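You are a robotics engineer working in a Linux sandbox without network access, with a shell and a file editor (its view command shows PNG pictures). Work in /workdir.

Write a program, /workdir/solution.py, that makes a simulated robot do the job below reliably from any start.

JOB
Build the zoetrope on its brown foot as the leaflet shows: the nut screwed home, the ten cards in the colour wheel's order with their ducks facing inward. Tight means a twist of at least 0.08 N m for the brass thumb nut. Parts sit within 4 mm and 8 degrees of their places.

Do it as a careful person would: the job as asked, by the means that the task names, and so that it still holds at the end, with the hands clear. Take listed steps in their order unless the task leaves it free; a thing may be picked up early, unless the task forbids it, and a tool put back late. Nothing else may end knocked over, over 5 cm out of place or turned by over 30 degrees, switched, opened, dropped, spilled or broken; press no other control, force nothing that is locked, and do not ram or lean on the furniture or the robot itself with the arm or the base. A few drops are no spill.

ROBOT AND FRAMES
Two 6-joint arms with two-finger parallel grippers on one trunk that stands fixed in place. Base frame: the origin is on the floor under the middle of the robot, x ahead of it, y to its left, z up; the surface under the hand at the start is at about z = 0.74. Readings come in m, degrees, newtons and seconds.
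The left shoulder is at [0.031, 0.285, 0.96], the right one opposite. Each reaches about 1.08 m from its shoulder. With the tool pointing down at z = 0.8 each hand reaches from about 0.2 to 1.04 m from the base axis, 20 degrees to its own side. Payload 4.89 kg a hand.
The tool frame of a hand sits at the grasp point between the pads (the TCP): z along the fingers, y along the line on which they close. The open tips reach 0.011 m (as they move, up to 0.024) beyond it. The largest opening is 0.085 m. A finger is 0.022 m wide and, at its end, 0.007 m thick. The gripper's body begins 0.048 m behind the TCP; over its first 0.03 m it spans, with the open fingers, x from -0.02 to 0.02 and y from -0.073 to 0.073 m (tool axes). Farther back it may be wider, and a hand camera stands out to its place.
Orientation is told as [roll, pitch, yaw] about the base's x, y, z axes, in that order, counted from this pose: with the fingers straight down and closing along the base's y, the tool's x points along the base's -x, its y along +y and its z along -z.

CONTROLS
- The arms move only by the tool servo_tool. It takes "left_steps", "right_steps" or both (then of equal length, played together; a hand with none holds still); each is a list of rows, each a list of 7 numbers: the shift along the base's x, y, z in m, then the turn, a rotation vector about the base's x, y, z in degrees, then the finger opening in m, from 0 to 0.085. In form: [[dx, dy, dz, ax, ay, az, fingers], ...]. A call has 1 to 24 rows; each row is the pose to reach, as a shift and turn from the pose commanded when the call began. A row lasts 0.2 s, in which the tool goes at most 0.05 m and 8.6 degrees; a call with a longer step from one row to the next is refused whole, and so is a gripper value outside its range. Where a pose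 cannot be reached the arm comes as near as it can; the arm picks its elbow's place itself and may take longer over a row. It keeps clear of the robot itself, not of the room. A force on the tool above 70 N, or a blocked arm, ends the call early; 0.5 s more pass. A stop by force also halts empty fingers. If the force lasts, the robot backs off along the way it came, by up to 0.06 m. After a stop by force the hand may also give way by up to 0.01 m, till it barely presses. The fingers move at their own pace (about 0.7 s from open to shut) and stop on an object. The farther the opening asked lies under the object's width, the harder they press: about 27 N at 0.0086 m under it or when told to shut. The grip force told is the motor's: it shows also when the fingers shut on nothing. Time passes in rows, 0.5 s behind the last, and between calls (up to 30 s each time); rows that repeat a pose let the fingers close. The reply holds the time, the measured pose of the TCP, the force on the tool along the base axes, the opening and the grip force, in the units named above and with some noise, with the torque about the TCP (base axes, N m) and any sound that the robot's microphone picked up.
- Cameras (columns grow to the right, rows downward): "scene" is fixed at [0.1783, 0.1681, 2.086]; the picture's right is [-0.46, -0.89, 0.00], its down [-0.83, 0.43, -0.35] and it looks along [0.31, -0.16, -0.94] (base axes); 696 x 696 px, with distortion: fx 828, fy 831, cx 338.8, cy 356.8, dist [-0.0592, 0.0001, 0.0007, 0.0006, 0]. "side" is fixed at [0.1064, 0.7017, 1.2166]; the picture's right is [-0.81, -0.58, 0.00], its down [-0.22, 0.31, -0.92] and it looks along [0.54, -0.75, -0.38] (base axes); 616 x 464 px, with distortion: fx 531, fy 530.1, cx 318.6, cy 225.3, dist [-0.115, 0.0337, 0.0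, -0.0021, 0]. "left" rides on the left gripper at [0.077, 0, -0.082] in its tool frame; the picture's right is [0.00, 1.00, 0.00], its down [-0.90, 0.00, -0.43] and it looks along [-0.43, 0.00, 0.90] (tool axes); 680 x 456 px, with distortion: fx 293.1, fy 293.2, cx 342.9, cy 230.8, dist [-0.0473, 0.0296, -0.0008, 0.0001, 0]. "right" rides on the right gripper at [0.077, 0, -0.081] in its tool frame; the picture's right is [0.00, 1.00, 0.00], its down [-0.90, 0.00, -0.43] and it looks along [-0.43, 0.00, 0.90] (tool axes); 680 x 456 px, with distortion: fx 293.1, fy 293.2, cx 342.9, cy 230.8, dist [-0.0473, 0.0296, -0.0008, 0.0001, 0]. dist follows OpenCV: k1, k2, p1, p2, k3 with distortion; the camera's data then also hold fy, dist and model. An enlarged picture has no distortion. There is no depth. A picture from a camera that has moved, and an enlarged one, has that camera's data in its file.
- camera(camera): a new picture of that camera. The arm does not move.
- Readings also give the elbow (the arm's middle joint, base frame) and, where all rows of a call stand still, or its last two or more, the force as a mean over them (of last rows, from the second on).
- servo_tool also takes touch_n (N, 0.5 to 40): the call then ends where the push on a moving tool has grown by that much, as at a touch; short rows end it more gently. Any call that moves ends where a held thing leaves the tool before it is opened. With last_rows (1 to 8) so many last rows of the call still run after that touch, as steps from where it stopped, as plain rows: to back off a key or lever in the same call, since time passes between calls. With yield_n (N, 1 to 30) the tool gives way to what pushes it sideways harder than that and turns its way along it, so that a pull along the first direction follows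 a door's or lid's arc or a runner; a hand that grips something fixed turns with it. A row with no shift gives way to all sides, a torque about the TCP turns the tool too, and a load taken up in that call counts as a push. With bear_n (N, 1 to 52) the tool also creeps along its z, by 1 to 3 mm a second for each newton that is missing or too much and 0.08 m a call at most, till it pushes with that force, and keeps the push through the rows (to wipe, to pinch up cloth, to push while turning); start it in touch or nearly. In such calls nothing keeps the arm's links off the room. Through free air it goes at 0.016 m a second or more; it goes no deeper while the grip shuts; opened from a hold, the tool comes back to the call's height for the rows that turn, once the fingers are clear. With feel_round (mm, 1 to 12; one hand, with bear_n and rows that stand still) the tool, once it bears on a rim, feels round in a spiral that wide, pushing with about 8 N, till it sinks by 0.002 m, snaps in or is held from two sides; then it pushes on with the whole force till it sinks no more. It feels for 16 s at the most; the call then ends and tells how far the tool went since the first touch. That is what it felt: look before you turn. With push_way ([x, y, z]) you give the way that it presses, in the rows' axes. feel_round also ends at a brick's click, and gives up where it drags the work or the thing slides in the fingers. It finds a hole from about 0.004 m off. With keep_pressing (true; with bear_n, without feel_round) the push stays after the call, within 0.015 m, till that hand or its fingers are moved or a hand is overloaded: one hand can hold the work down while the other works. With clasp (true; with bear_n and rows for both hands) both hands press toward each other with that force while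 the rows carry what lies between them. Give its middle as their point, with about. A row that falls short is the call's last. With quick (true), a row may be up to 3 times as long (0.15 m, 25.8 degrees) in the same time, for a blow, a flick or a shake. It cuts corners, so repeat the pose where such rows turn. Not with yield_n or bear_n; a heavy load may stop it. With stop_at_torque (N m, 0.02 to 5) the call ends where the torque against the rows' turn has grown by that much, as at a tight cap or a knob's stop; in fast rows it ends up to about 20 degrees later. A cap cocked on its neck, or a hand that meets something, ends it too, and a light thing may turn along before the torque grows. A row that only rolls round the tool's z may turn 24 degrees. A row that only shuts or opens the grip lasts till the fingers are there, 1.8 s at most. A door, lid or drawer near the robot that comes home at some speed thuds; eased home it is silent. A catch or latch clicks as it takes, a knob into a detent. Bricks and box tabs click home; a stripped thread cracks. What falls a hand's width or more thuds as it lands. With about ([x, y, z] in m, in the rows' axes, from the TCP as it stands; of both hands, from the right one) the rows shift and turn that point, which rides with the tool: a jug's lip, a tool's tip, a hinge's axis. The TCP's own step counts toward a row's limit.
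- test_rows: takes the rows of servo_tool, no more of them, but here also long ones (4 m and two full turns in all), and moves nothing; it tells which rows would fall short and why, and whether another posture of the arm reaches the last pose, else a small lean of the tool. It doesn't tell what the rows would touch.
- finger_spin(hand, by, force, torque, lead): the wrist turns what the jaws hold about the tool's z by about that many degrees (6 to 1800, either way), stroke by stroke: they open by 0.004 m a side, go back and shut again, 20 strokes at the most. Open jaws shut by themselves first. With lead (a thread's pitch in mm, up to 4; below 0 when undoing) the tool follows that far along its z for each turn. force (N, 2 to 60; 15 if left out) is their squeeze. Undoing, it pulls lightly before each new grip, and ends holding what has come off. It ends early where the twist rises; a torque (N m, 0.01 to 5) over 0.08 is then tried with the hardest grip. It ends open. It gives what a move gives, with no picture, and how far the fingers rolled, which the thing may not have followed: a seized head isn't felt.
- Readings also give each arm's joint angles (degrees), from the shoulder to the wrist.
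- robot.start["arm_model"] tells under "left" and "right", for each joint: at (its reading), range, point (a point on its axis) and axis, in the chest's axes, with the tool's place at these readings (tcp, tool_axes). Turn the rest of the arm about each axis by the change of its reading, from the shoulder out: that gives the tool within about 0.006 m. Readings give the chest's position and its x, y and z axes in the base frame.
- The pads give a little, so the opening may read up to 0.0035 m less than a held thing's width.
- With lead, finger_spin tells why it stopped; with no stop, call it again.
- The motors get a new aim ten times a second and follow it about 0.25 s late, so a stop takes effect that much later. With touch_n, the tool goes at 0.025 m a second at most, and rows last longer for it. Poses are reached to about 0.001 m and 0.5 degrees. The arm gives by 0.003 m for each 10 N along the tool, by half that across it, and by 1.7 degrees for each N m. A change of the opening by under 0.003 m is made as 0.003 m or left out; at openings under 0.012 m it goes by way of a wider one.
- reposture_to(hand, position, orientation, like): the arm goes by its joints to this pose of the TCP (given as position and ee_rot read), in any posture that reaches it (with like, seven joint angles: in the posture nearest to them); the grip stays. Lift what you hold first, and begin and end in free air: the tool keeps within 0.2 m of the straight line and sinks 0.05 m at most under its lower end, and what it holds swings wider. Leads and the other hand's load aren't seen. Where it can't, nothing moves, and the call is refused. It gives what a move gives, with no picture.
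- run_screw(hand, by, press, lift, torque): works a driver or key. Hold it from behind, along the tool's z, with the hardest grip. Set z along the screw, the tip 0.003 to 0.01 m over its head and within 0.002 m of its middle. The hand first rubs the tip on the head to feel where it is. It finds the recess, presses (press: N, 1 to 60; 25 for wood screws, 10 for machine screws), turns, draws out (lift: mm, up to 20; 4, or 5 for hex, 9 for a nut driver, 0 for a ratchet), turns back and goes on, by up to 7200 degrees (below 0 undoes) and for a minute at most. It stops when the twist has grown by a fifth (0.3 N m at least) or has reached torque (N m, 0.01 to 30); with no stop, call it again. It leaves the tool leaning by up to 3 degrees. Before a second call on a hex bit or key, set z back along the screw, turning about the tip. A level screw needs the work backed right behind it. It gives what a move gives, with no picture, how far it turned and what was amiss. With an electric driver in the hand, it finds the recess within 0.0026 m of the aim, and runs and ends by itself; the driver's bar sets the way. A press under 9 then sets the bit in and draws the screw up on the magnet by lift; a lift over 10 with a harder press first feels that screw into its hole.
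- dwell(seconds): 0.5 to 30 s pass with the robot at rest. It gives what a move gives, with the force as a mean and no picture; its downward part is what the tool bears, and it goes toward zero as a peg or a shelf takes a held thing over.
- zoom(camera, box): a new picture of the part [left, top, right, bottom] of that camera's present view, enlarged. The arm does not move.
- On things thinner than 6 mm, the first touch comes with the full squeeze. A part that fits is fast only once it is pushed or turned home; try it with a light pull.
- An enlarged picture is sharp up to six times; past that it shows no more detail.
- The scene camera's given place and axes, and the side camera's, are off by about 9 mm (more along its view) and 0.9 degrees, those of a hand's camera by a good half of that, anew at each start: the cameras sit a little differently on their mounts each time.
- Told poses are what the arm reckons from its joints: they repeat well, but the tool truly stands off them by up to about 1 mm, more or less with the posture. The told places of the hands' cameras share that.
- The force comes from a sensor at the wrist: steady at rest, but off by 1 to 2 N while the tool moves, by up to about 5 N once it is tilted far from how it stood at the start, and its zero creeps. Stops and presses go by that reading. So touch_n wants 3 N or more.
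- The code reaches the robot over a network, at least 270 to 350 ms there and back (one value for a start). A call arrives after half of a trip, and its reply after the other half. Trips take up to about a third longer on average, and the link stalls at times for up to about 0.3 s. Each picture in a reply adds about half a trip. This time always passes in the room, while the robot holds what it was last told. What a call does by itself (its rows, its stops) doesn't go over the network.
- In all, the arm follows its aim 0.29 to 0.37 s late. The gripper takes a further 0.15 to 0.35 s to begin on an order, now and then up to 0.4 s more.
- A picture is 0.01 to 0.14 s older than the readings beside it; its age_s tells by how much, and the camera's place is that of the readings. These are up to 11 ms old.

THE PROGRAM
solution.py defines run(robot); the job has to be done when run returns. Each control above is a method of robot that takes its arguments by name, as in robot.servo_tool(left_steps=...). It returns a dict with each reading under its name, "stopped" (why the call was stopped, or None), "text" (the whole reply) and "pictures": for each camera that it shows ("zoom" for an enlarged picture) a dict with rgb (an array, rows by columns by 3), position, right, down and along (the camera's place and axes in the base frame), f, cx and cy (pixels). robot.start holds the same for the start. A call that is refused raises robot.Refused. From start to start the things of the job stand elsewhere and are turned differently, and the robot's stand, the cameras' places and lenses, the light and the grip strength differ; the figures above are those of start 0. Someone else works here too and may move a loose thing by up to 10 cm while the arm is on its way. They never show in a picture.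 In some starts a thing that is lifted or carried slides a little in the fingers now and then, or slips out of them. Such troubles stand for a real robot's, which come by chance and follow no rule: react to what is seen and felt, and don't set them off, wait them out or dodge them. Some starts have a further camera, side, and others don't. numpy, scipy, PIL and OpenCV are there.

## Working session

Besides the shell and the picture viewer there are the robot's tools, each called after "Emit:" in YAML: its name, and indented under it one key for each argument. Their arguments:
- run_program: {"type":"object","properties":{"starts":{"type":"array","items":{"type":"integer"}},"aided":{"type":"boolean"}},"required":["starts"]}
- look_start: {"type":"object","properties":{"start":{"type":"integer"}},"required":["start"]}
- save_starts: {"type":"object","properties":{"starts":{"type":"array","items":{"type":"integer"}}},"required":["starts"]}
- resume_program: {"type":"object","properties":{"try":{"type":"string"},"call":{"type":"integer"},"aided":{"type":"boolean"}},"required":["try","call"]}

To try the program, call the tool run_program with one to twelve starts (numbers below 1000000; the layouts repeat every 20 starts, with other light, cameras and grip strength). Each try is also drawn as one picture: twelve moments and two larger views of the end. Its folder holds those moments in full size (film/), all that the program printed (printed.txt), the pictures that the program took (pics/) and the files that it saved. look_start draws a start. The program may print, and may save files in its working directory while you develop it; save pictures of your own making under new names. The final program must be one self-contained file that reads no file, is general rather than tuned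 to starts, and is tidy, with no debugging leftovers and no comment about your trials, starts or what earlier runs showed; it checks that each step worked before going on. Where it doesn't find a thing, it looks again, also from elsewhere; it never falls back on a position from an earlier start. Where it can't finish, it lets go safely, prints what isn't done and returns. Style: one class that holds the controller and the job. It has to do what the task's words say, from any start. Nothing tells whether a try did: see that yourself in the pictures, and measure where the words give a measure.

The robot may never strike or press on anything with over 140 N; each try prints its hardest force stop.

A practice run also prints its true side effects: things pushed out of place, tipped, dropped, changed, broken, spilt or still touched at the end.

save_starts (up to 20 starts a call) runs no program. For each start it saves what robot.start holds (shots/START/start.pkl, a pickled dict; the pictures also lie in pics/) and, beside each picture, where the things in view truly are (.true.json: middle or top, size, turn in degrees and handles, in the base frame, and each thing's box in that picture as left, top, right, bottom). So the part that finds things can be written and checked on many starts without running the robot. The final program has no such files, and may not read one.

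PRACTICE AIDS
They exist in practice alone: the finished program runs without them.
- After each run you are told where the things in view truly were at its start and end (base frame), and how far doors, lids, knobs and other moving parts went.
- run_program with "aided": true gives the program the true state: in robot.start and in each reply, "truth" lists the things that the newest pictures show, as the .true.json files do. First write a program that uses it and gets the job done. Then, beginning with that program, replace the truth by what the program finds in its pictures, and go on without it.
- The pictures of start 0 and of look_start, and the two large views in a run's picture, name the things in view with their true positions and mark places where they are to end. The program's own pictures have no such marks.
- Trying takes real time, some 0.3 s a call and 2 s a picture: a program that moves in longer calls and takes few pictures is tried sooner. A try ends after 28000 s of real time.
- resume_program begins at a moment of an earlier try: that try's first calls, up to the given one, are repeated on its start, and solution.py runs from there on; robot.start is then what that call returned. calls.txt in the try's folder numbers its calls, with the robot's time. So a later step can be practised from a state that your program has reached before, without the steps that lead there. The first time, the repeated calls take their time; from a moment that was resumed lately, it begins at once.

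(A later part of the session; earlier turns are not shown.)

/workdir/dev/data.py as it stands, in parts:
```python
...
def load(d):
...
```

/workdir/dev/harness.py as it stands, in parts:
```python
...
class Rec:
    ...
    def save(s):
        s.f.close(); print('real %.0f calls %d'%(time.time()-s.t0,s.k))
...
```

Emit:
run_program:
  starts: [5000,5021,5042,5063,5084,5105,5126,5147,5168,5189]

```text
start 5000: the program ran to its end; ended at 1035 s after 516 calls; force stops 0; side effects: none; picture: runs/038_start5000/film.png
truly, at the start (base frame, m): bearing bead middle [0.73, -0.04, 0.763], turned -109.0 degrees; drum disc middle [0.524, 0.173, 0.776], turned 31.0 degrees; picture card middle [0.73, -0.19, 0.796], turned -90.0 degrees; picture card middle [0.58, -0.31, 0.796], turned -90.0 degrees; picture card middle [0.73, -0.31, 0.796], turned -90.0 degrees; picture card middle [0.58, -0.19, 0.796], turned -90.0 degrees; picture card middle [0.655, -0.28, 0.796], turned -90.0 degrees; picture card middle [0.655, -0.16, 0.796], turned -90.0 degrees; picture card middle [0.73, -0.25, 0.796], turned -90.0 degrees; picture card middle [0.58, -0.25, 0.796], turned -90.0 degrees; picture card middle [0.655, -0.22, 0.796], turned -90.0 degrees; picture card middle [0.655, -0.34, 0.796], turned -90.0 degrees; drum band middle [0.791, 0.331, 0.768], turned -8.0 degrees; thick washer middle [0.786, -0.201, 0.76], turned -75.0 degrees; brass thumb nut middle [0.824, -0.012, 0.763], turned -144.0 degrees; zoetrope foot middle [0.62, -0.015, 0.807], turned -90.0 degrees
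truly, at the end (base frame, m): bearing bead middle [0.621, -0.014, 0.789], turned -36.0 degrees; drum disc middle [0.621, -0.014, 0.816], turned 0.0 degrees; picture card middle [0.583, -0.068, 0.836], turned 145.0 degrees; picture card middle [0.558, -0.035, 0.836], turned 108.0 degrees; picture card middle [0.558, 0.006, 0.836], turned 72.0 degrees; picture card middle [0.582, 0.039, 0.836], turned 36.0 degrees; picture card middle [0.621, 0.051, 0.836], turned 0.0 degrees; picture card middle [0.659, 0.04, 0.836], turned -35.0 degrees; picture card middle [0.684, 0.007, 0.836], turned -72.0 degrees; picture card middle [0.682, -0.033, 0.836], turned -108.0 degrees; picture card middle [0.659, -0.065, 0.836], turned -144.0 degrees; picture card middle [0.622, -0.078, 0.836], turned -180.0 degrees; drum band middle [0.621, -0.013, 0.823], turned -88.0 degrees; thick washer middle [0.621, -0.014, 0.84], turned -67.0 degrees; brass thumb nut middle [0.621, -0.014, 0.852], turned -129.0 degrees; orange t-shirt middle [0.694, 0.557, 0.778], its own corners (two of the hem, then the upper outer ends) [[0.65, 0.572, 0.745], [0.705, 0.575, 0.745], [0.793, 0.576, 0.745], [0.649, 0.506, 0.745]], the middle of its top edge [0.723, 0.555, 0.801], 19% lying open
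The zoetrope is built.

start 5021: the program ran to its end; ended at 951 s after 478 calls; force stops 0; side effects: none; picture: runs/038_start5021/film.png
truly, at the start (base frame, m): bearing bead middle [0.838, 0.204, 0.763], turned 125.0 degrees; drum disc middle [0.565, 0.216, 0.776], turned -74.0 degrees; picture card middle [0.73, -0.14, 0.796], turned -90.0 degrees; picture card middle [0.58, -0.26, 0.796], turned -90.0 degrees; picture card middle [0.73, -0.26, 0.796], turned -90.0 degrees; picture card middle [0.58, -0.14, 0.796], turned -90.0 degrees; picture card middle [0.655, -0.23, 0.796], turned -90.0 degrees; picture card middle [0.655, -0.11, 0.796], turned -90.0 degrees; picture card middle [0.73, -0.2, 0.796], turned -90.0 degrees; picture card middle [0.58, -0.2, 0.796], turned -90.0 degrees; picture card middle [0.655, -0.17, 0.796], turned -90.0 degrees; picture card middle [0.655, -0.29, 0.796], turned -90.0 degrees; drum band middle [0.817, 0.346, 0.768], turned 2.0 degrees; thick washer middle [0.81, 0.063, 0.76], turned 99.0 degrees; brass thumb nut middle [0.831, 0.142, 0.763], turned -67.0 degrees; zoetrope foot middle [0.62, 0.035, 0.807], turned -90.0 degrees
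truly, at the end (base frame, m): bearing bead middle [0.62, 0.034, 0.789], turned 175.0 degrees; drum disc middle [0.62, 0.034, 0.816], turned -143.0 degrees; picture card middle [0.583, -0.018, 0.836], turned 145.0 degrees; picture card middle [0.557, 0.013, 0.836], turned 109.0 degrees; picture card middle [0.557, 0.054, 0.836], turned 73.0 degrees; picture card middle [0.58, 0.087, 0.836], turned 37.0 degrees; picture card middle [0.619, 0.1, 0.836], turned 1.0 degrees; picture card middle [0.658, 0.088, 0.836], turned -35.0 degrees; picture card middle [0.682, 0.056, 0.836], turned -71.0 degrees; picture card middle [0.681, 0.015, 0.836], turned -107.0 degrees; picture card middle [0.659, -0.019, 0.836], turned -144.0 degrees; picture card middle [0.62, -0.03, 0.836], turned -179.0 degrees; drum band middle [0.62, 0.034, 0.823], turned -53.0 degrees; thick washer middle [0.62, 0.034, 0.84], turned 34.0 degrees; brass thumb nut middle [0.62, 0.034, 0.852], turned -79.0 degrees; orange t-shirt middle [0.694, 0.607, 0.778], its own corners (two of the hem, then the upper outer ends) [[0.65, 0.622, 0.745], [0.705, 0.625, 0.745], [0.793, 0.626, 0.745], [0.649, 0.555, 0.745]], the middle of its top edge [0.724, 0.605, 0.801], 19% lying open
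The zoetrope is built.

start 5042: the program ran to its end; ended at 993 s after 485 calls; force stops 0; side effects: none; picture: runs/038_start5042/film.png
truly, at the start (base frame, m): bearing bead middle [0.659, 0.122, 0.763], turned 154.0 degrees; drum disc middle [0.61, 0.23, 0.776], turned -90.0 degrees; picture card middle [0.73, -0.14, 0.796], turned -90.0 degrees; picture card middle [0.58, -0.26, 0.796], turned -90.0 degrees; picture card middle [0.73, -0.26, 0.796], turned -90.0 degrees; picture card middle [0.58, -0.14, 0.796], turned -90.0 degrees; picture card middle [0.655, -0.23, 0.796], turned -90.0 degrees; picture card middle [0.655, -0.11, 0.796], turned -90.0 degrees; picture card middle [0.73, -0.2, 0.796], turned -90.0 degrees; picture card middle [0.58, -0.2, 0.796], turned -90.0 degrees; picture card middle [0.655, -0.17, 0.796], turned -90.0 degrees; picture card middle [0.655, -0.29, 0.796], turned -90.0 degrees; drum band middle [0.83, 0.372, 0.766], turned -90.0 degrees; thick washer middle [0.821, 0.045, 0.76], turned -31.0 degrees; brass thumb nut middle [0.824, -0.095, 0.763], turned 81.0 degrees; zoetrope foot middle [0.62, 0.035, 0.807], turned -90.0 degrees
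truly, at the end (base frame, m): bearing bead middle [0.621, 0.036, 0.789], turned -72.0 degrees; drum disc middle [0.621, 0.036, 0.816], turned -142.0 degrees; picture card middle [0.584, -0.019, 0.836], turned 146.0 degrees; picture card middle [0.561, 0.014, 0.836], turned 110.0 degrees; picture card middle [0.557, 0.054, 0.836], turned 74.0 degrees; picture card middle [0.58, 0.088, 0.836], turned 38.0 degrees; picture card middle [0.619, 0.102, 0.836], turned 2.0 degrees; picture card middle [0.658, 0.091, 0.836], turned -34.0 degrees; picture card middle [0.683, 0.058, 0.836], turned -70.0 degrees; picture card middle [0.682, 0.018, 0.836], turned -106.0 degrees; picture card middle [0.662, -0.016, 0.836], turned -142.0 degrees; picture card middle [0.623, -0.03, 0.836], turned -178.0 degrees; drum band middle [0.621, 0.037, 0.823], turned -165.0 degrees; thick washer middle [0.621, 0.036, 0.84], turned -74.0 degrees; brass thumb nut middle [0.621, 0.036, 0.852], turned 129.0 degrees; orange t-shirt middle [0.694, 0.607, 0.778], its own corners (two of the hem, then the upper outer ends) [[0.65, 0.622, 0.745], [0.705, 0.625, 0.745], [0.793, 0.626, 0.745], [0.649, 0.556, 0.745]], the middle of its top edge [0.723, 0.605, 0.801], 19% lying open
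The zoetrope is built.

start 5063: the program ran to its end; ended at 967 s after 474 calls; force stops 0; side effects: none; picture: runs/038_start5063/film.png
truly, at the start (base frame, m): bearing bead middle [0.911, 0.109, 0.763], turned -45.0 degrees; drum disc middle [0.71, 0.18, 0.776], turned -90.0 degrees; picture card middle [0.83, -0.19, 0.796], turned -90.0 degrees; picture card middle [0.68, -0.31, 0.796], turned -90.0 degrees; picture card middle [0.83, -0.31, 0.796], turned -90.0 degrees; picture card middle [0.68, -0.19, 0.796], turned -90.0 degrees; picture card middle [0.755, -0.28, 0.796], turned -90.0 degrees; picture card middle [0.755, -0.16, 0.796], turned -90.0 degrees; picture card middle [0.83, -0.25, 0.796], turned -90.0 degrees; picture card middle [0.68, -0.25, 0.796], turned -90.0 degrees; picture card middle [0.755, -0.22, 0.796], turned -90.0 degrees; picture card middle [0.755, -0.34, 0.796], turned -90.0 degrees; drum band middle [0.958, 0.313, 0.766], turned -32.0 degrees; thick washer middle [0.881, -0.217, 0.76], turned 27.0 degrees; brass thumb nut middle [0.841, 0.06, 0.763], turned 72.0 degrees; zoetrope foot middle [0.72, -0.015, 0.807], turned -90.0 degrees
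truly, at the end (base frame, m): bearing bead middle [0.721, -0.014, 0.789], turned 12.0 degrees; drum disc middle [0.721, -0.015, 0.816], turned -144.0 degrees; picture card middle [0.684, -0.067, 0.836], turned 144.0 degrees; picture card middle [0.66, -0.035, 0.836], turned 108.0 degrees; picture card middle [0.658, 0.006, 0.836], turned 72.0 degrees; picture card middle [0.682, 0.039, 0.836], turned 36.0 degrees; picture card middle [0.721, 0.051, 0.836], turned 0.0 degrees; picture card middle [0.76, 0.039, 0.836], turned -36.0 degrees; picture card middle [0.784, 0.006, 0.836], turned -72.0 degrees; picture card middle [0.782, -0.034, 0.836], turned -108.0 degrees; picture card middle [0.76, -0.068, 0.836], turned -144.0 degrees; picture card middle [0.721, -0.079, 0.836], turned -180.0 degrees; drum band middle [0.721, -0.014, 0.823], turned -102.0 degrees; thick washer middle [0.721, -0.015, 0.84], turned -9.0 degrees; brass thumb nut middle [0.721, -0.015, 0.852], turned -11.0 degrees; orange t-shirt middle [0.794, 0.557, 0.778], its own corners (two of the hem, then the upper outer ends) [[0.75, 0.572, 0.745], [0.805, 0.575, 0.745], [0.893, 0.576, 0.745], [0.749, 0.505, 0.745]], the middle of its top edge [0.824, 0.555, 0.801], 19% lying open
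The zoetrope is built.

start 5084: the program ran to its end; ended at 1227 s after 572 calls; force stops 0; side effects: none; picture: runs/038_start5084/film.png
truly, at the start (base frame, m): bearing bead middle [0.869, 0.232, 0.763], turned 66.0 degrees; drum disc middle [0.667, 0.287, 0.776], turned 12.0 degrees; picture card middle [0.83, -0.09, 0.796], turned -90.0 degrees; picture card middle [0.68, -0.21, 0.796], turned -90.0 degrees; picture card middle [0.83, -0.21, 0.796], turned -90.0 degrees; picture card middle [0.68, -0.09, 0.796], turned -90.0 degrees; picture card middle [0.755, -0.18, 0.796], turned -90.0 degrees; picture card middle [0.755, -0.06, 0.796], turned -90.0 degrees; picture card middle [0.83, -0.15, 0.796], turned -90.0 degrees; picture card middle [0.68, -0.15, 0.796], turned -90.0 degrees; picture card middle [0.755, -0.12, 0.796], turned -90.0 degrees; picture card middle [0.755, -0.24, 0.796], turned -90.0 degrees; drum band middle [0.891, 0.417, 0.768], turned 103.0 degrees; thick washer middle [0.933, -0.035, 0.76], turned -44.0 degrees; brass thumb nut middle [0.927, 0.159, 0.763], turned -84.0 degrees; zoetrope foot middle [0.72, 0.085, 0.807], turned -90.0 degrees
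truly, at the end (base frame, m): bearing bead middle [0.721, 0.084, 0.789], turned 106.0 degrees; drum disc middle [0.721, 0.084, 0.816], turned -36.0 degrees; picture card middle [0.682, 0.031, 0.836], turned 145.0 degrees; picture card middle [0.658, 0.064, 0.836], turned 108.0 degrees; picture card middle [0.658, 0.105, 0.836], turned 72.0 degrees; picture card middle [0.682, 0.138, 0.836], turned 36.0 degrees; picture card middle [0.721, 0.15, 0.836], turned 0.0 degrees; picture card middle [0.76, 0.138, 0.836], turned -36.0 degrees; picture card middle [0.781, 0.104, 0.836], turned -72.0 degrees; picture card middle [0.784, 0.064, 0.836], turned -108.0 degrees; picture card middle [0.76, 0.031, 0.836], turned -145.0 degrees; picture card middle [0.721, 0.02, 0.836], turned 180.0 degrees; drum band middle [0.721, 0.085, 0.823], turned 42.0 degrees; thick washer middle [0.721, 0.084, 0.84], turned -55.0 degrees; brass thumb nut middle [0.721, 0.084, 0.852], turned -43.0 degrees; orange t-shirt middle [0.794, 0.657, 0.778], its own corners (two of the hem, then the upper outer ends) [[0.75, 0.672, 0.745], [0.805, 0.675, 0.745], [0.893, 0.676, 0.745], [0.749, 0.605, 0.745]], the middle of its top edge [0.824, 0.655, 0.801], 19% lying open
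The zoetrope is built.

start 5105: the program ran to its end; ended at 1351 s after 658 calls; force stops 0; side effects: none; picture: runs/038_start5105/film.png
truly, at the start (base frame, m): bearing bead middle [0.838, -0.018, 0.763], turned -64.0 degrees; drum disc middle [0.677, 0.066, 0.776], turned 99.0 degrees; picture card middle [0.83, -0.29, 0.796], turned -90.0 degrees; picture card middle [0.68, -0.41, 0.796], turned -90.0 degrees; picture card middle [0.83, -0.41, 0.796], turned -90.0 degrees; picture card middle [0.68, -0.29, 0.796], turned -90.0 degrees; picture card middle [0.755, -0.38, 0.796], turned -90.0 degrees; picture card middle [0.755, -0.26, 0.796], turned -90.0 degrees; picture card middle [0.83, -0.35, 0.796], turned -90.0 degrees; picture card middle [0.68, -0.35, 0.796], turned -90.0 degrees; picture card middle [0.755, -0.32, 0.796], turned -90.0 degrees; picture card middle [0.755, -0.44, 0.796], turned -90.0 degrees; drum band middle [0.928, 0.227, 0.765], turned 142.0 degrees; thick washer middle [0.923, 0.0, 0.76], turned -156.0 degrees; brass thumb nut middle [0.931, -0.084, 0.763], turned -41.0 degrees; zoetrope foot middle [0.72, -0.115, 0.807], turned -90.0 degrees
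truly, at the end (base frame, m): bearing bead middle [0.72, -0.115, 0.789], turned 0.0 degrees; drum disc middle [0.72, -0.115, 0.816], turned 36.0 degrees; picture card middle [0.682, -0.167, 0.836], turned 144.0 degrees; picture card middle [0.657, -0.136, 0.836], turned 109.0 degrees; picture card middle [0.657, -0.095, 0.836], turned 73.0 degrees; picture card middle [0.68, -0.062, 0.836], turned 36.0 degrees; picture card middle [0.719, -0.049, 0.836], turned 0.0 degrees; picture card middle [0.758, -0.061, 0.836], turned -36.0 degrees; picture card middle [0.782, -0.094, 0.836], turned -72.0 degrees; picture card middle [0.782, -0.135, 0.836], turned -108.0 degrees; picture card middle [0.759, -0.168, 0.836], turned -144.0 degrees; picture card middle [0.72, -0.181, 0.836], turned -180.0 degrees; drum band middle [0.72, -0.115, 0.823], turned 58.0 degrees; thick washer middle [0.72, -0.115, 0.84], turned 142.0 degrees; brass thumb nut middle [0.72, -0.115, 0.852], turned -33.0 degrees; orange t-shirt middle [0.794, 0.457, 0.778], its own corners (two of the hem, then the upper outer ends) [[0.75, 0.472, 0.745], [0.805, 0.475, 0.745], [0.893, 0.476, 0.745], [0.749, 0.405, 0.745]], the middle of its top edge [0.824, 0.455, 0.801], 19% lying open
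The zoetrope is built.

start 5126: the program ran to its end; ended at 968 s after 473 calls; force stops 0; side effects: none; picture: runs/038_start5126/film.png
truly, at the start (base frame, m): bearing bead middle [0.721, -0.15, 0.763], turned 157.0 degrees; drum disc middle [0.577, 0.109, 0.776], turned 85.0 degrees; picture card middle [0.78, -0.24, 0.796], turned -90.0 degrees; picture card middle [0.63, -0.36, 0.796], turned -90.0 degrees; picture card middle [0.78, -0.36, 0.796], turned -90.0 degrees; picture card middle [0.63, -0.24, 0.796], turned -90.0 degrees; picture card middle [0.705, -0.33, 0.796], turned -90.0 degrees; picture card middle [0.705, -0.21, 0.796], turned -90.0 degrees; picture card middle [0.78, -0.3, 0.796], turned -90.0 degrees; picture card middle [0.63, -0.3, 0.796], turned -90.0 degrees; picture card middle [0.705, -0.27, 0.796], turned -90.0 degrees; picture card middle [0.705, -0.39, 0.796], turned -90.0 degrees; drum band middle [0.81, 0.235, 0.768], turned -90.0 degrees; thick washer middle [0.83, -0.177, 0.76], turned -102.0 degrees; brass thumb nut middle [0.843, 0.07, 0.763], turned -139.0 degrees; zoetrope foot middle [0.67, -0.065, 0.807], turned -90.0 degrees
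truly, at the end (base frame, m): bearing bead middle [0.671, -0.065, 0.789], turned 119.0 degrees; drum disc middle [0.671, -0.065, 0.816], turned 37.0 degrees; picture card middle [0.633, -0.119, 0.836], turned 145.0 degrees; picture card middle [0.608, -0.086, 0.836], turned 109.0 degrees; picture card middle [0.608, -0.045, 0.836], turned 72.0 degrees; picture card middle [0.632, -0.012, 0.836], turned 37.0 degrees; picture card middle [0.67, 0.001, 0.836], turned 0.0 degrees; picture card middle [0.709, -0.011, 0.836], turned -36.0 degrees; picture card middle [0.734, -0.044, 0.836], turned -71.0 degrees; picture card middle [0.734, -0.085, 0.836], turned -108.0 degrees; picture card middle [0.709, -0.116, 0.836], turned -143.0 degrees; picture card middle [0.672, -0.13, 0.836], turned -180.0 degrees; drum band middle [0.672, -0.064, 0.823], turned -113.0 degrees; thick washer middle [0.671, -0.065, 0.84], turned -137.0 degrees; brass thumb nut middle [0.671, -0.065, 0.852], turned -158.0 degrees; orange t-shirt middle [0.744, 0.507, 0.778], its own corners (two of the hem, then the upper outer ends) [[0.7, 0.522, 0.745], [0.755, 0.525, 0.745], [0.843, 0.526, 0.745], [0.699, 0.456, 0.745]], the middle of its top edge [0.773, 0.505, 0.801], 19% lying open
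The zoetrope is built.

start 5147: the program ran to its end; ended at 975 s after 486 calls; force stops 0; side effects: none; picture: runs/038_start5147/film.png
truly, at the start (base frame, m): bearing bead middle [0.692, 0.1, 0.763], turned -4.0 degrees; drum disc middle [0.522, 0.244, 0.776], turned 101.0 degrees; picture card middle [0.68, -0.14, 0.796], turned -90.0 degrees; picture card middle [0.53, -0.26, 0.796], turned -90.0 degrees; picture card middle [0.68, -0.26, 0.796], turned -90.0 degrees; picture card middle [0.53, -0.14, 0.796], turned -90.0 degrees; picture card middle [0.605, -0.23, 0.796], turned -90.0 degrees; picture card middle [0.605, -0.11, 0.796], turned -90.0 degrees; picture card middle [0.68, -0.2, 0.796], turned -90.0 degrees; picture card middle [0.53, -0.2, 0.796], turned -90.0 degrees; picture card middle [0.605, -0.17, 0.796], turned -90.0 degrees; picture card middle [0.605, -0.29, 0.796], turned -90.0 degrees; drum band middle [0.776, 0.368, 0.767], turned -136.0 degrees; thick washer middle [0.66, -0.028, 0.76], turned 3.0 degrees; brass thumb nut middle [0.676, 0.182, 0.763], turned -80.0 degrees; zoetrope foot middle [0.57, 0.035, 0.807], turned -90.0 degrees
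truly, at the end (base frame, m): bearing bead middle [0.57, 0.034, 0.789], turned 179.0 degrees; drum disc middle [0.57, 0.034, 0.816], turned 38.0 degrees; picture card middle [0.533, -0.019, 0.836], turned 146.0 degrees; picture card middle [0.507, 0.012, 0.836], turned 110.0 degrees; picture card middle [0.507, 0.053, 0.836], turned 74.0 degrees; picture card middle [0.529, 0.087, 0.836], turned 38.0 degrees; picture card middle [0.568, 0.101, 0.836], turned 2.0 degrees; picture card middle [0.607, 0.089, 0.836], turned -34.0 degrees; picture card middle [0.632, 0.057, 0.836], turned -70.0 degrees; picture card middle [0.631, 0.016, 0.836], turned -106.0 degrees; picture card middle [0.609, -0.016, 0.836], turned -142.0 degrees; picture card middle [0.572, -0.031, 0.836], turned -178.0 degrees; drum band middle [0.57, 0.034, 0.823], turned -116.0 degrees; thick washer middle [0.57, 0.034, 0.84], turned -167.0 degrees; brass thumb nut middle [0.569, 0.035, 0.852], turned -104.0 degrees; orange t-shirt middle [0.644, 0.607, 0.778], its own corners (two of the hem, then the upper outer ends) [[0.6, 0.622, 0.745], [0.655, 0.625, 0.745], [0.743, 0.626, 0.745], [0.599, 0.555, 0.745]], the middle of its top edge [0.674, 0.605, 0.801], 19% lying open
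The zoetrope is built.

start 5168: the program ran to its end; ended at 918 s after 449 calls; force stops 0; side effects: none; picture: runs/038_start5168/film.png
truly, at the start (base frame, m): bearing bead middle [0.698, 0.154, 0.763], turned -46.0 degrees; drum disc middle [0.504, 0.213, 0.774], turned 117.0 degrees; picture card middle [0.73, -0.14, 0.796], turned -90.0 degrees; picture card middle [0.58, -0.26, 0.796], turned -90.0 degrees; picture card middle [0.73, -0.26, 0.796], turned -90.0 degrees; picture card middle [0.58, -0.14, 0.796], turned -90.0 degrees; picture card middle [0.655, -0.23, 0.796], turned -90.0 degrees; picture card middle [0.655, -0.11, 0.796], turned -90.0 degrees; picture card middle [0.73, -0.2, 0.796], turned -90.0 degrees; picture card middle [0.58, -0.2, 0.796], turned -90.0 degrees; picture card middle [0.655, -0.17, 0.796], turned -90.0 degrees; picture card middle [0.655, -0.29, 0.796], turned -90.0 degrees; drum band middle [0.76, 0.335, 0.768], turned -90.0 degrees; thick washer middle [0.817, -0.033, 0.76], turned 36.0 degrees; brass thumb nut middle [0.71, 0.226, 0.763], turned 162.0 degrees; zoetrope foot middle [0.62, 0.035, 0.807], turned -90.0 degrees
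truly, at the end (base frame, m): bearing bead middle [0.62, 0.035, 0.789], turned 35.0 degrees; drum disc middle [0.619, 0.035, 0.816], turned 73.0 degrees; picture card middle [0.582, -0.019, 0.836], turned 145.0 degrees; picture card middle [0.557, 0.013, 0.836], turned 110.0 degrees; picture card middle [0.558, 0.053, 0.836], turned 73.0 degrees; picture card middle [0.579, 0.088, 0.836], turned 37.0 degrees; picture card middle [0.618, 0.101, 0.836], turned 1.0 degrees; picture card middle [0.657, 0.089, 0.836], turned -34.0 degrees; picture card middle [0.682, 0.057, 0.836], turned -71.0 degrees; picture card middle [0.681, 0.017, 0.836], turned -107.0 degrees; picture card middle [0.66, -0.017, 0.836], turned -143.0 degrees; picture card middle [0.621, -0.029, 0.836], turned -179.0 degrees; drum band middle [0.62, 0.035, 0.823], turned -114.0 degrees; thick washer middle [0.62, 0.035, 0.84], turned 26.0 degrees; brass thumb nut middle [0.62, 0.035, 0.852], turned 100.0 degrees; orange t-shirt middle [0.694, 0.607, 0.778], its own corners (two of the hem, then the upper outer ends) [[0.65, 0.622, 0.745], [0.705, 0.625, 0.745], [0.793, 0.626, 0.745], [0.649, 0.555, 0.745]], the middle of its top edge [0.724, 0.605, 0.801], 19% lying open
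The zoetrope is built.

start 5189: the program ran to its end; ended at 951 s after 484 calls; force stops 0; side effects: none; picture: runs/038_start5189/film.png
truly, at the start (base frame, m): bearing bead middle [0.717, 0.013, 0.763], turned -43.0 degrees; drum disc middle [0.61, 0.13, 0.776], turned -90.0 degrees; picture card middle [0.73, -0.24, 0.796], turned -90.0 degrees; picture card middle [0.58, -0.36, 0.796], turned -90.0 degrees; picture card middle [0.73, -0.36, 0.796], turned -90.0 degrees; picture card middle [0.58, -0.24, 0.796], turned -90.0 degrees; picture card middle [0.655, -0.33, 0.796], turned -90.0 degrees; picture card middle [0.655, -0.21, 0.796], turned -90.0 degrees; picture card middle [0.73, -0.3, 0.796], turned -90.0 degrees; picture card middle [0.58, -0.3, 0.796], turned -90.0 degrees; picture card middle [0.655, -0.27, 0.796], turned -90.0 degrees; picture card middle [0.655, -0.39, 0.796], turned -90.0 degrees; drum band middle [0.76, 0.235, 0.768], turned -90.0 degrees; thick washer middle [0.798, -0.178, 0.76], turned 175.0 degrees; brass thumb nut middle [0.8, 0.091, 0.763], turned -24.0 degrees; zoetrope foot middle [0.62, -0.065, 0.807], turned -90.0 degrees
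truly, at the end (base frame, m): bearing bead middle [0.62, -0.066, 0.789], turned 96.0 degrees; drum disc middle [0.62, -0.066, 0.816], turned -145.0 degrees; picture card middle [0.58, -0.119, 0.836], turned 143.0 degrees; picture card middle [0.557, -0.085, 0.836], turned 107.0 degrees; picture card middle [0.557, -0.044, 0.836], turned 71.0 degrees; picture card middle [0.583, -0.014, 0.836], turned 35.0 degrees; picture card middle [0.621, 0.0, 0.836], turned -1.0 degrees; picture card middle [0.661, -0.012, 0.836], turned -37.0 degrees; picture card middle [0.683, -0.047, 0.836], turned -73.0 degrees; picture card middle [0.682, -0.088, 0.836], turned -109.0 degrees; picture card middle [0.656, -0.118, 0.836], turned -145.0 degrees; picture card middle [0.619, -0.13, 0.836], turned 179.0 degrees; drum band middle [0.62, -0.066, 0.823], turned -115.0 degrees; thick washer middle [0.62, -0.066, 0.84], turned 146.0 degrees; brass thumb nut middle [0.62, -0.066, 0.852], turned -38.0 degrees; orange t-shirt middle [0.694, 0.507, 0.778], its own corners (two of the hem, then the upper outer ends) [[0.65, 0.522, 0.745], [0.705, 0.525, 0.745], [0.793, 0.526, 0.745], [0.649, 0.455, 0.745]], the middle of its top edge [0.724, 0.505, 0.801], 19% lying open
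The zoetrope is built.
```

```bash
cd /workdir/runs; grep -h " tight \|not tight" 03[56]_start*/dbg.txt | sed 's/|.*//' | awk '{n=NF; print $3,$4, "...", $(n-3),$(n-2),$(n-1),$n}'; ls 038_start5105 ; head -3 038_start5105/calls.txt; cat 038_start5105/pics/$(ls 038_start5105/pics | grep json | tail -1); python3 - <<'PY'
import json,glob,re,numpy as np
for s,foot in (('5084',(0.72,0.085)),('5105',(0.72,-0.115)),('5000',(0.62,-0.015)),('5042',(0.62,0.035))):
    fs=sorted(glob.glob(f'038_start{s}/pics/*_zoom.json'),key=lambda f:int(f.split('/')[-1].split('_')[0]))
    out=[]
    for f in fs:
        j=json.load(open(f)); k=int(f.split('/')[-1].split('_')[0]); out.append((k,np.array(j['position'])-[*foot,0.756],j['f']))
    # runs of wide close-ups at the search height
    z=[k for k,p,f in out if abs(p[2]-0.25)<0.012 and f>330 or abs(p[2]-0.28)<0.012 and f>330]
    print(s,len(out),z)
PY
```

```text
l not ... 0.02 0.02 0.03 0.03]
l not ... 0.03 0.04 0.02 0.03]
l tight ... tight [0.1 0.13 0.14]
l tight ... 0.1 0.12 0.11 0.16]
r tight ... 0.1 0.11 0.14 0.13]
r tight ... 0.12 0.11 0.12 0.18]
l tight ... 0.09 0.11 0.13 0.13]
l tight ... 0.1 0.12 0.13 0.15]
r tight ... 0.11 0.12 0.13 0.15]
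l tight ... 0.11 0.12 0.13 0.15]
r tight ... 0.11 0.13 0.11 0.14]
r tight ... 0.11 0.11 0.14 0.14]
r tight ... [0.1 0.12 0.14 0.14]
l tight ... 0.08 0.13 0.13 0.12]
calls.txt
film
film.png
pics
printed.txt
solution.py
1 3.3 s servo_tool
2 5.7 s servo_tool
3 6.0 s zoom
{"position": [0.7164, -0.1222, 1.0629], "right": [0.0061, 1.0, 0.006], "down": [0.9725, -0.0074, 0.2325], "along": [0.2325, 0.0044, -0.9725], "f": 541.0, "cx": 347.3, "cy": 364.1, "age_s": 0.046}5084 198 [58, 82, 109, 113, 142, 169, 240, 243, 246, 249, 252, 350, 353, 356, 359, 362, 365, 369, 372, 375, 378, 387, 442, 445, 448, 451, 454, 458, 461, 464, 467, 470, 492]
5105 237 [58, 128, 153, 254, 257, 260, 264, 267, 422, 425, 429, 432, 435, 438, 441, 444, 447, 450, 513, 516, 519, 522, 525, 528, 532, 535, 538, 541, 551, 554, 558, 561, 564, 567, 570, 573, 576, 579, 594, 597, 600, 603, 606]
5000 167 [53, 56, 82, 110, 115, 139, 144, 166, 234, 237, 240, 243, 248, 251, 506, 509, 512, 515, 518]
5042 144 [53, 58, 116, 145, 168, 243, 246, 250, 253, 257, 260]
```

View /workdir/runs/038_start5105/film.png

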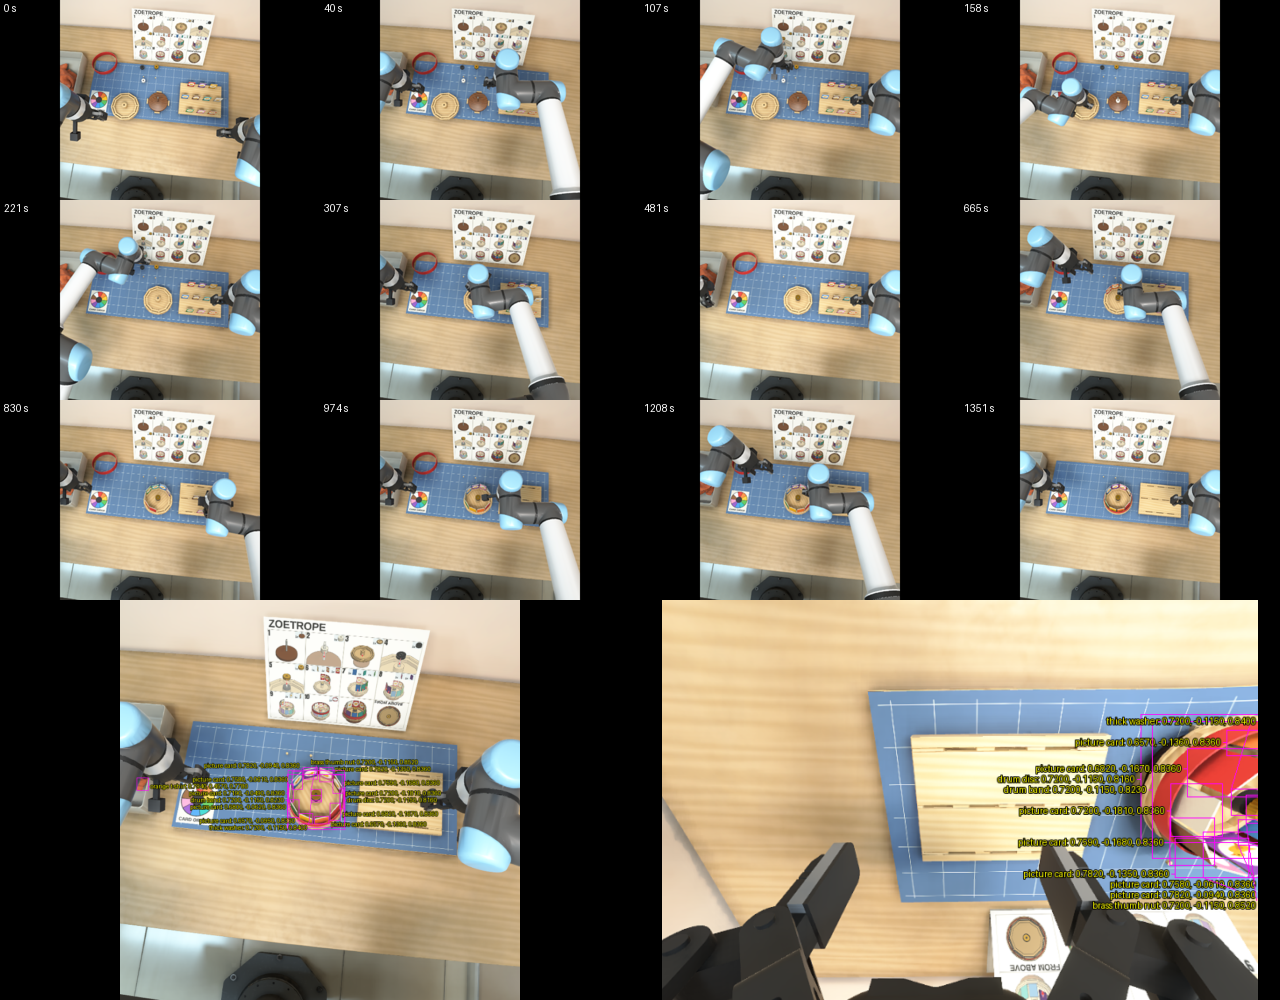

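```bash
cd /workdir/runs && python3 - <<'PY'
from PIL import Image, ImageDraw
sel=[('5084',353),('5084',372),('5084',445),('5084',464),('5105',425),('5105',444),('5105',516),('5105',535),('5105',554),('5105',573),('5105',597),('5000',509)]
W=Image.new('RGB',(1800,906))
for i,(s,k) in enumerate(sel):
    im=Image.open(f'038_start{s}/pics/{k}_zoom.png').convert('RGB').resize((450,302)); ImageDraw.Draw(im).text((4,4),f'{s} #{k}',fill=(255,0,0),font_size=20); W.paste(im,(450*(i%4),302*(i//4)))
W.save('/tmp/m.jpg',quality=85)
PY
python3 - <<'PY'
import json,glob,numpy as np
foots={'5000':(0.62,-0.015),'5021':(0.62,0.035),'5042':(0.62,0.035),'5063':(0.72,-0.015),'5084':(0.72,0.085),'5105':(0.72,-0.115),'5126':(0.67,-0.065),'5147':(0.57,0.035),'5168':(0.62,0.035),'5189':(0.62,-0.065)}
for s,foot in foots.items():
    fs=sorted(glob.glob(f'/workdir/runs/038_start{s}/pics/*_zoom.json'),key=lambda f:int(f.split('/')[-1].split('_')[0]))
    z=[]
    for f in fs:
        j=json.load(open(f)); k=int(f.split('/')[-1].split('_')[0]); p=np.array(j['position'])-[*foot,0.756]
        if k>175 and (abs(p[2]-0.25)<0.012 or abs(p[2]-0.28)<0.012) and j['f']>330: z.append(k)
    print(s,len(fs),z)
PY
```

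```text
5000 167 [234, 237, 240, 243, 248, 251, 506, 509, 512, 515, 518]
5021 141 [254, 263]
5042 144 [243, 246, 250, 253, 257, 260]
5063 145 [250, 254, 257, 260, 263]
5084 198 [240, 243, 246, 249, 252, 350, 353, 356, 359, 362, 365, 369, 372, 375, 378, 387, 442, 445, 448, 451, 454, 458, 461, 464, 467, 470, 492]
5105 237 [254, 257, 260, 264, 267, 422, 425, 429, 432, 435, 438, 441, 444, 447, 450, 513, 516, 519, 522, 525, 528, 532, 535, 538, 541, 551, 554, 558, 561, 564, 567, 570, 573, 576, 579, 594, 597, 600, 603, 606]
5126 146 []
5147 150 [242, 245, 248, 251, 254]
5168 139 [229, 232, 236, 239, 242]
5189 146 [235, 238, 241, 244, 248]
```

View /tmp/m.jpg

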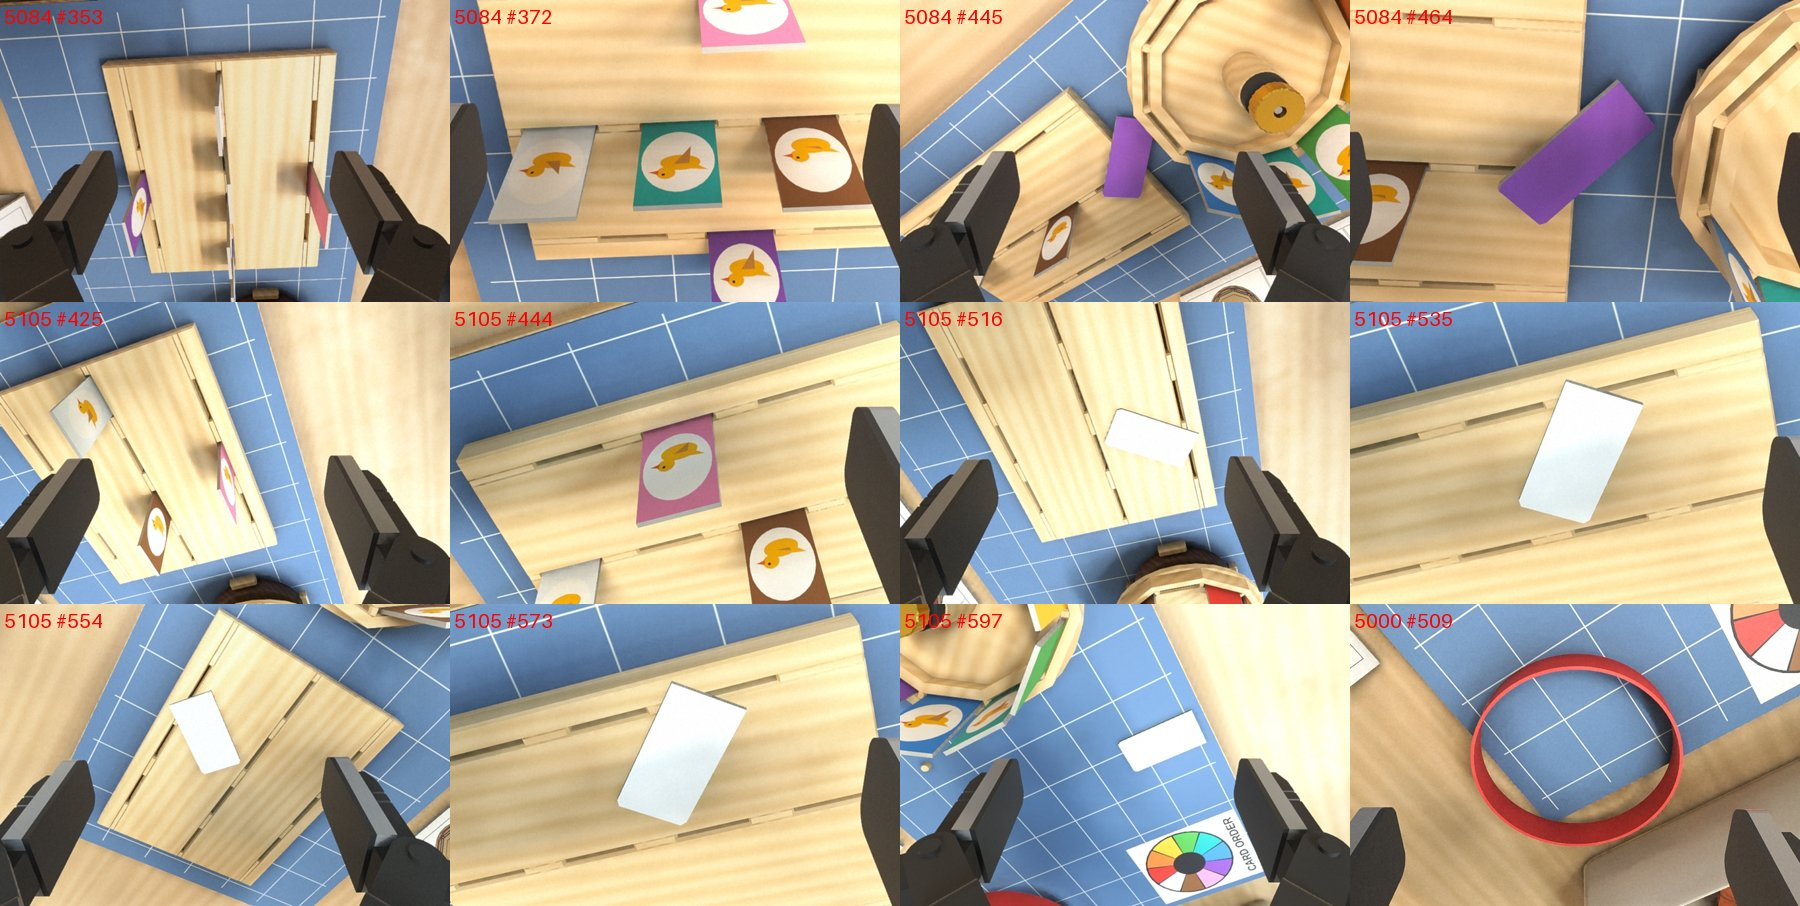

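```bash
cd /workdir && cmp solution.py dev/final.py && cmp solution.py runs/038_start5000/solution.py && echo same
```

```text
same
```

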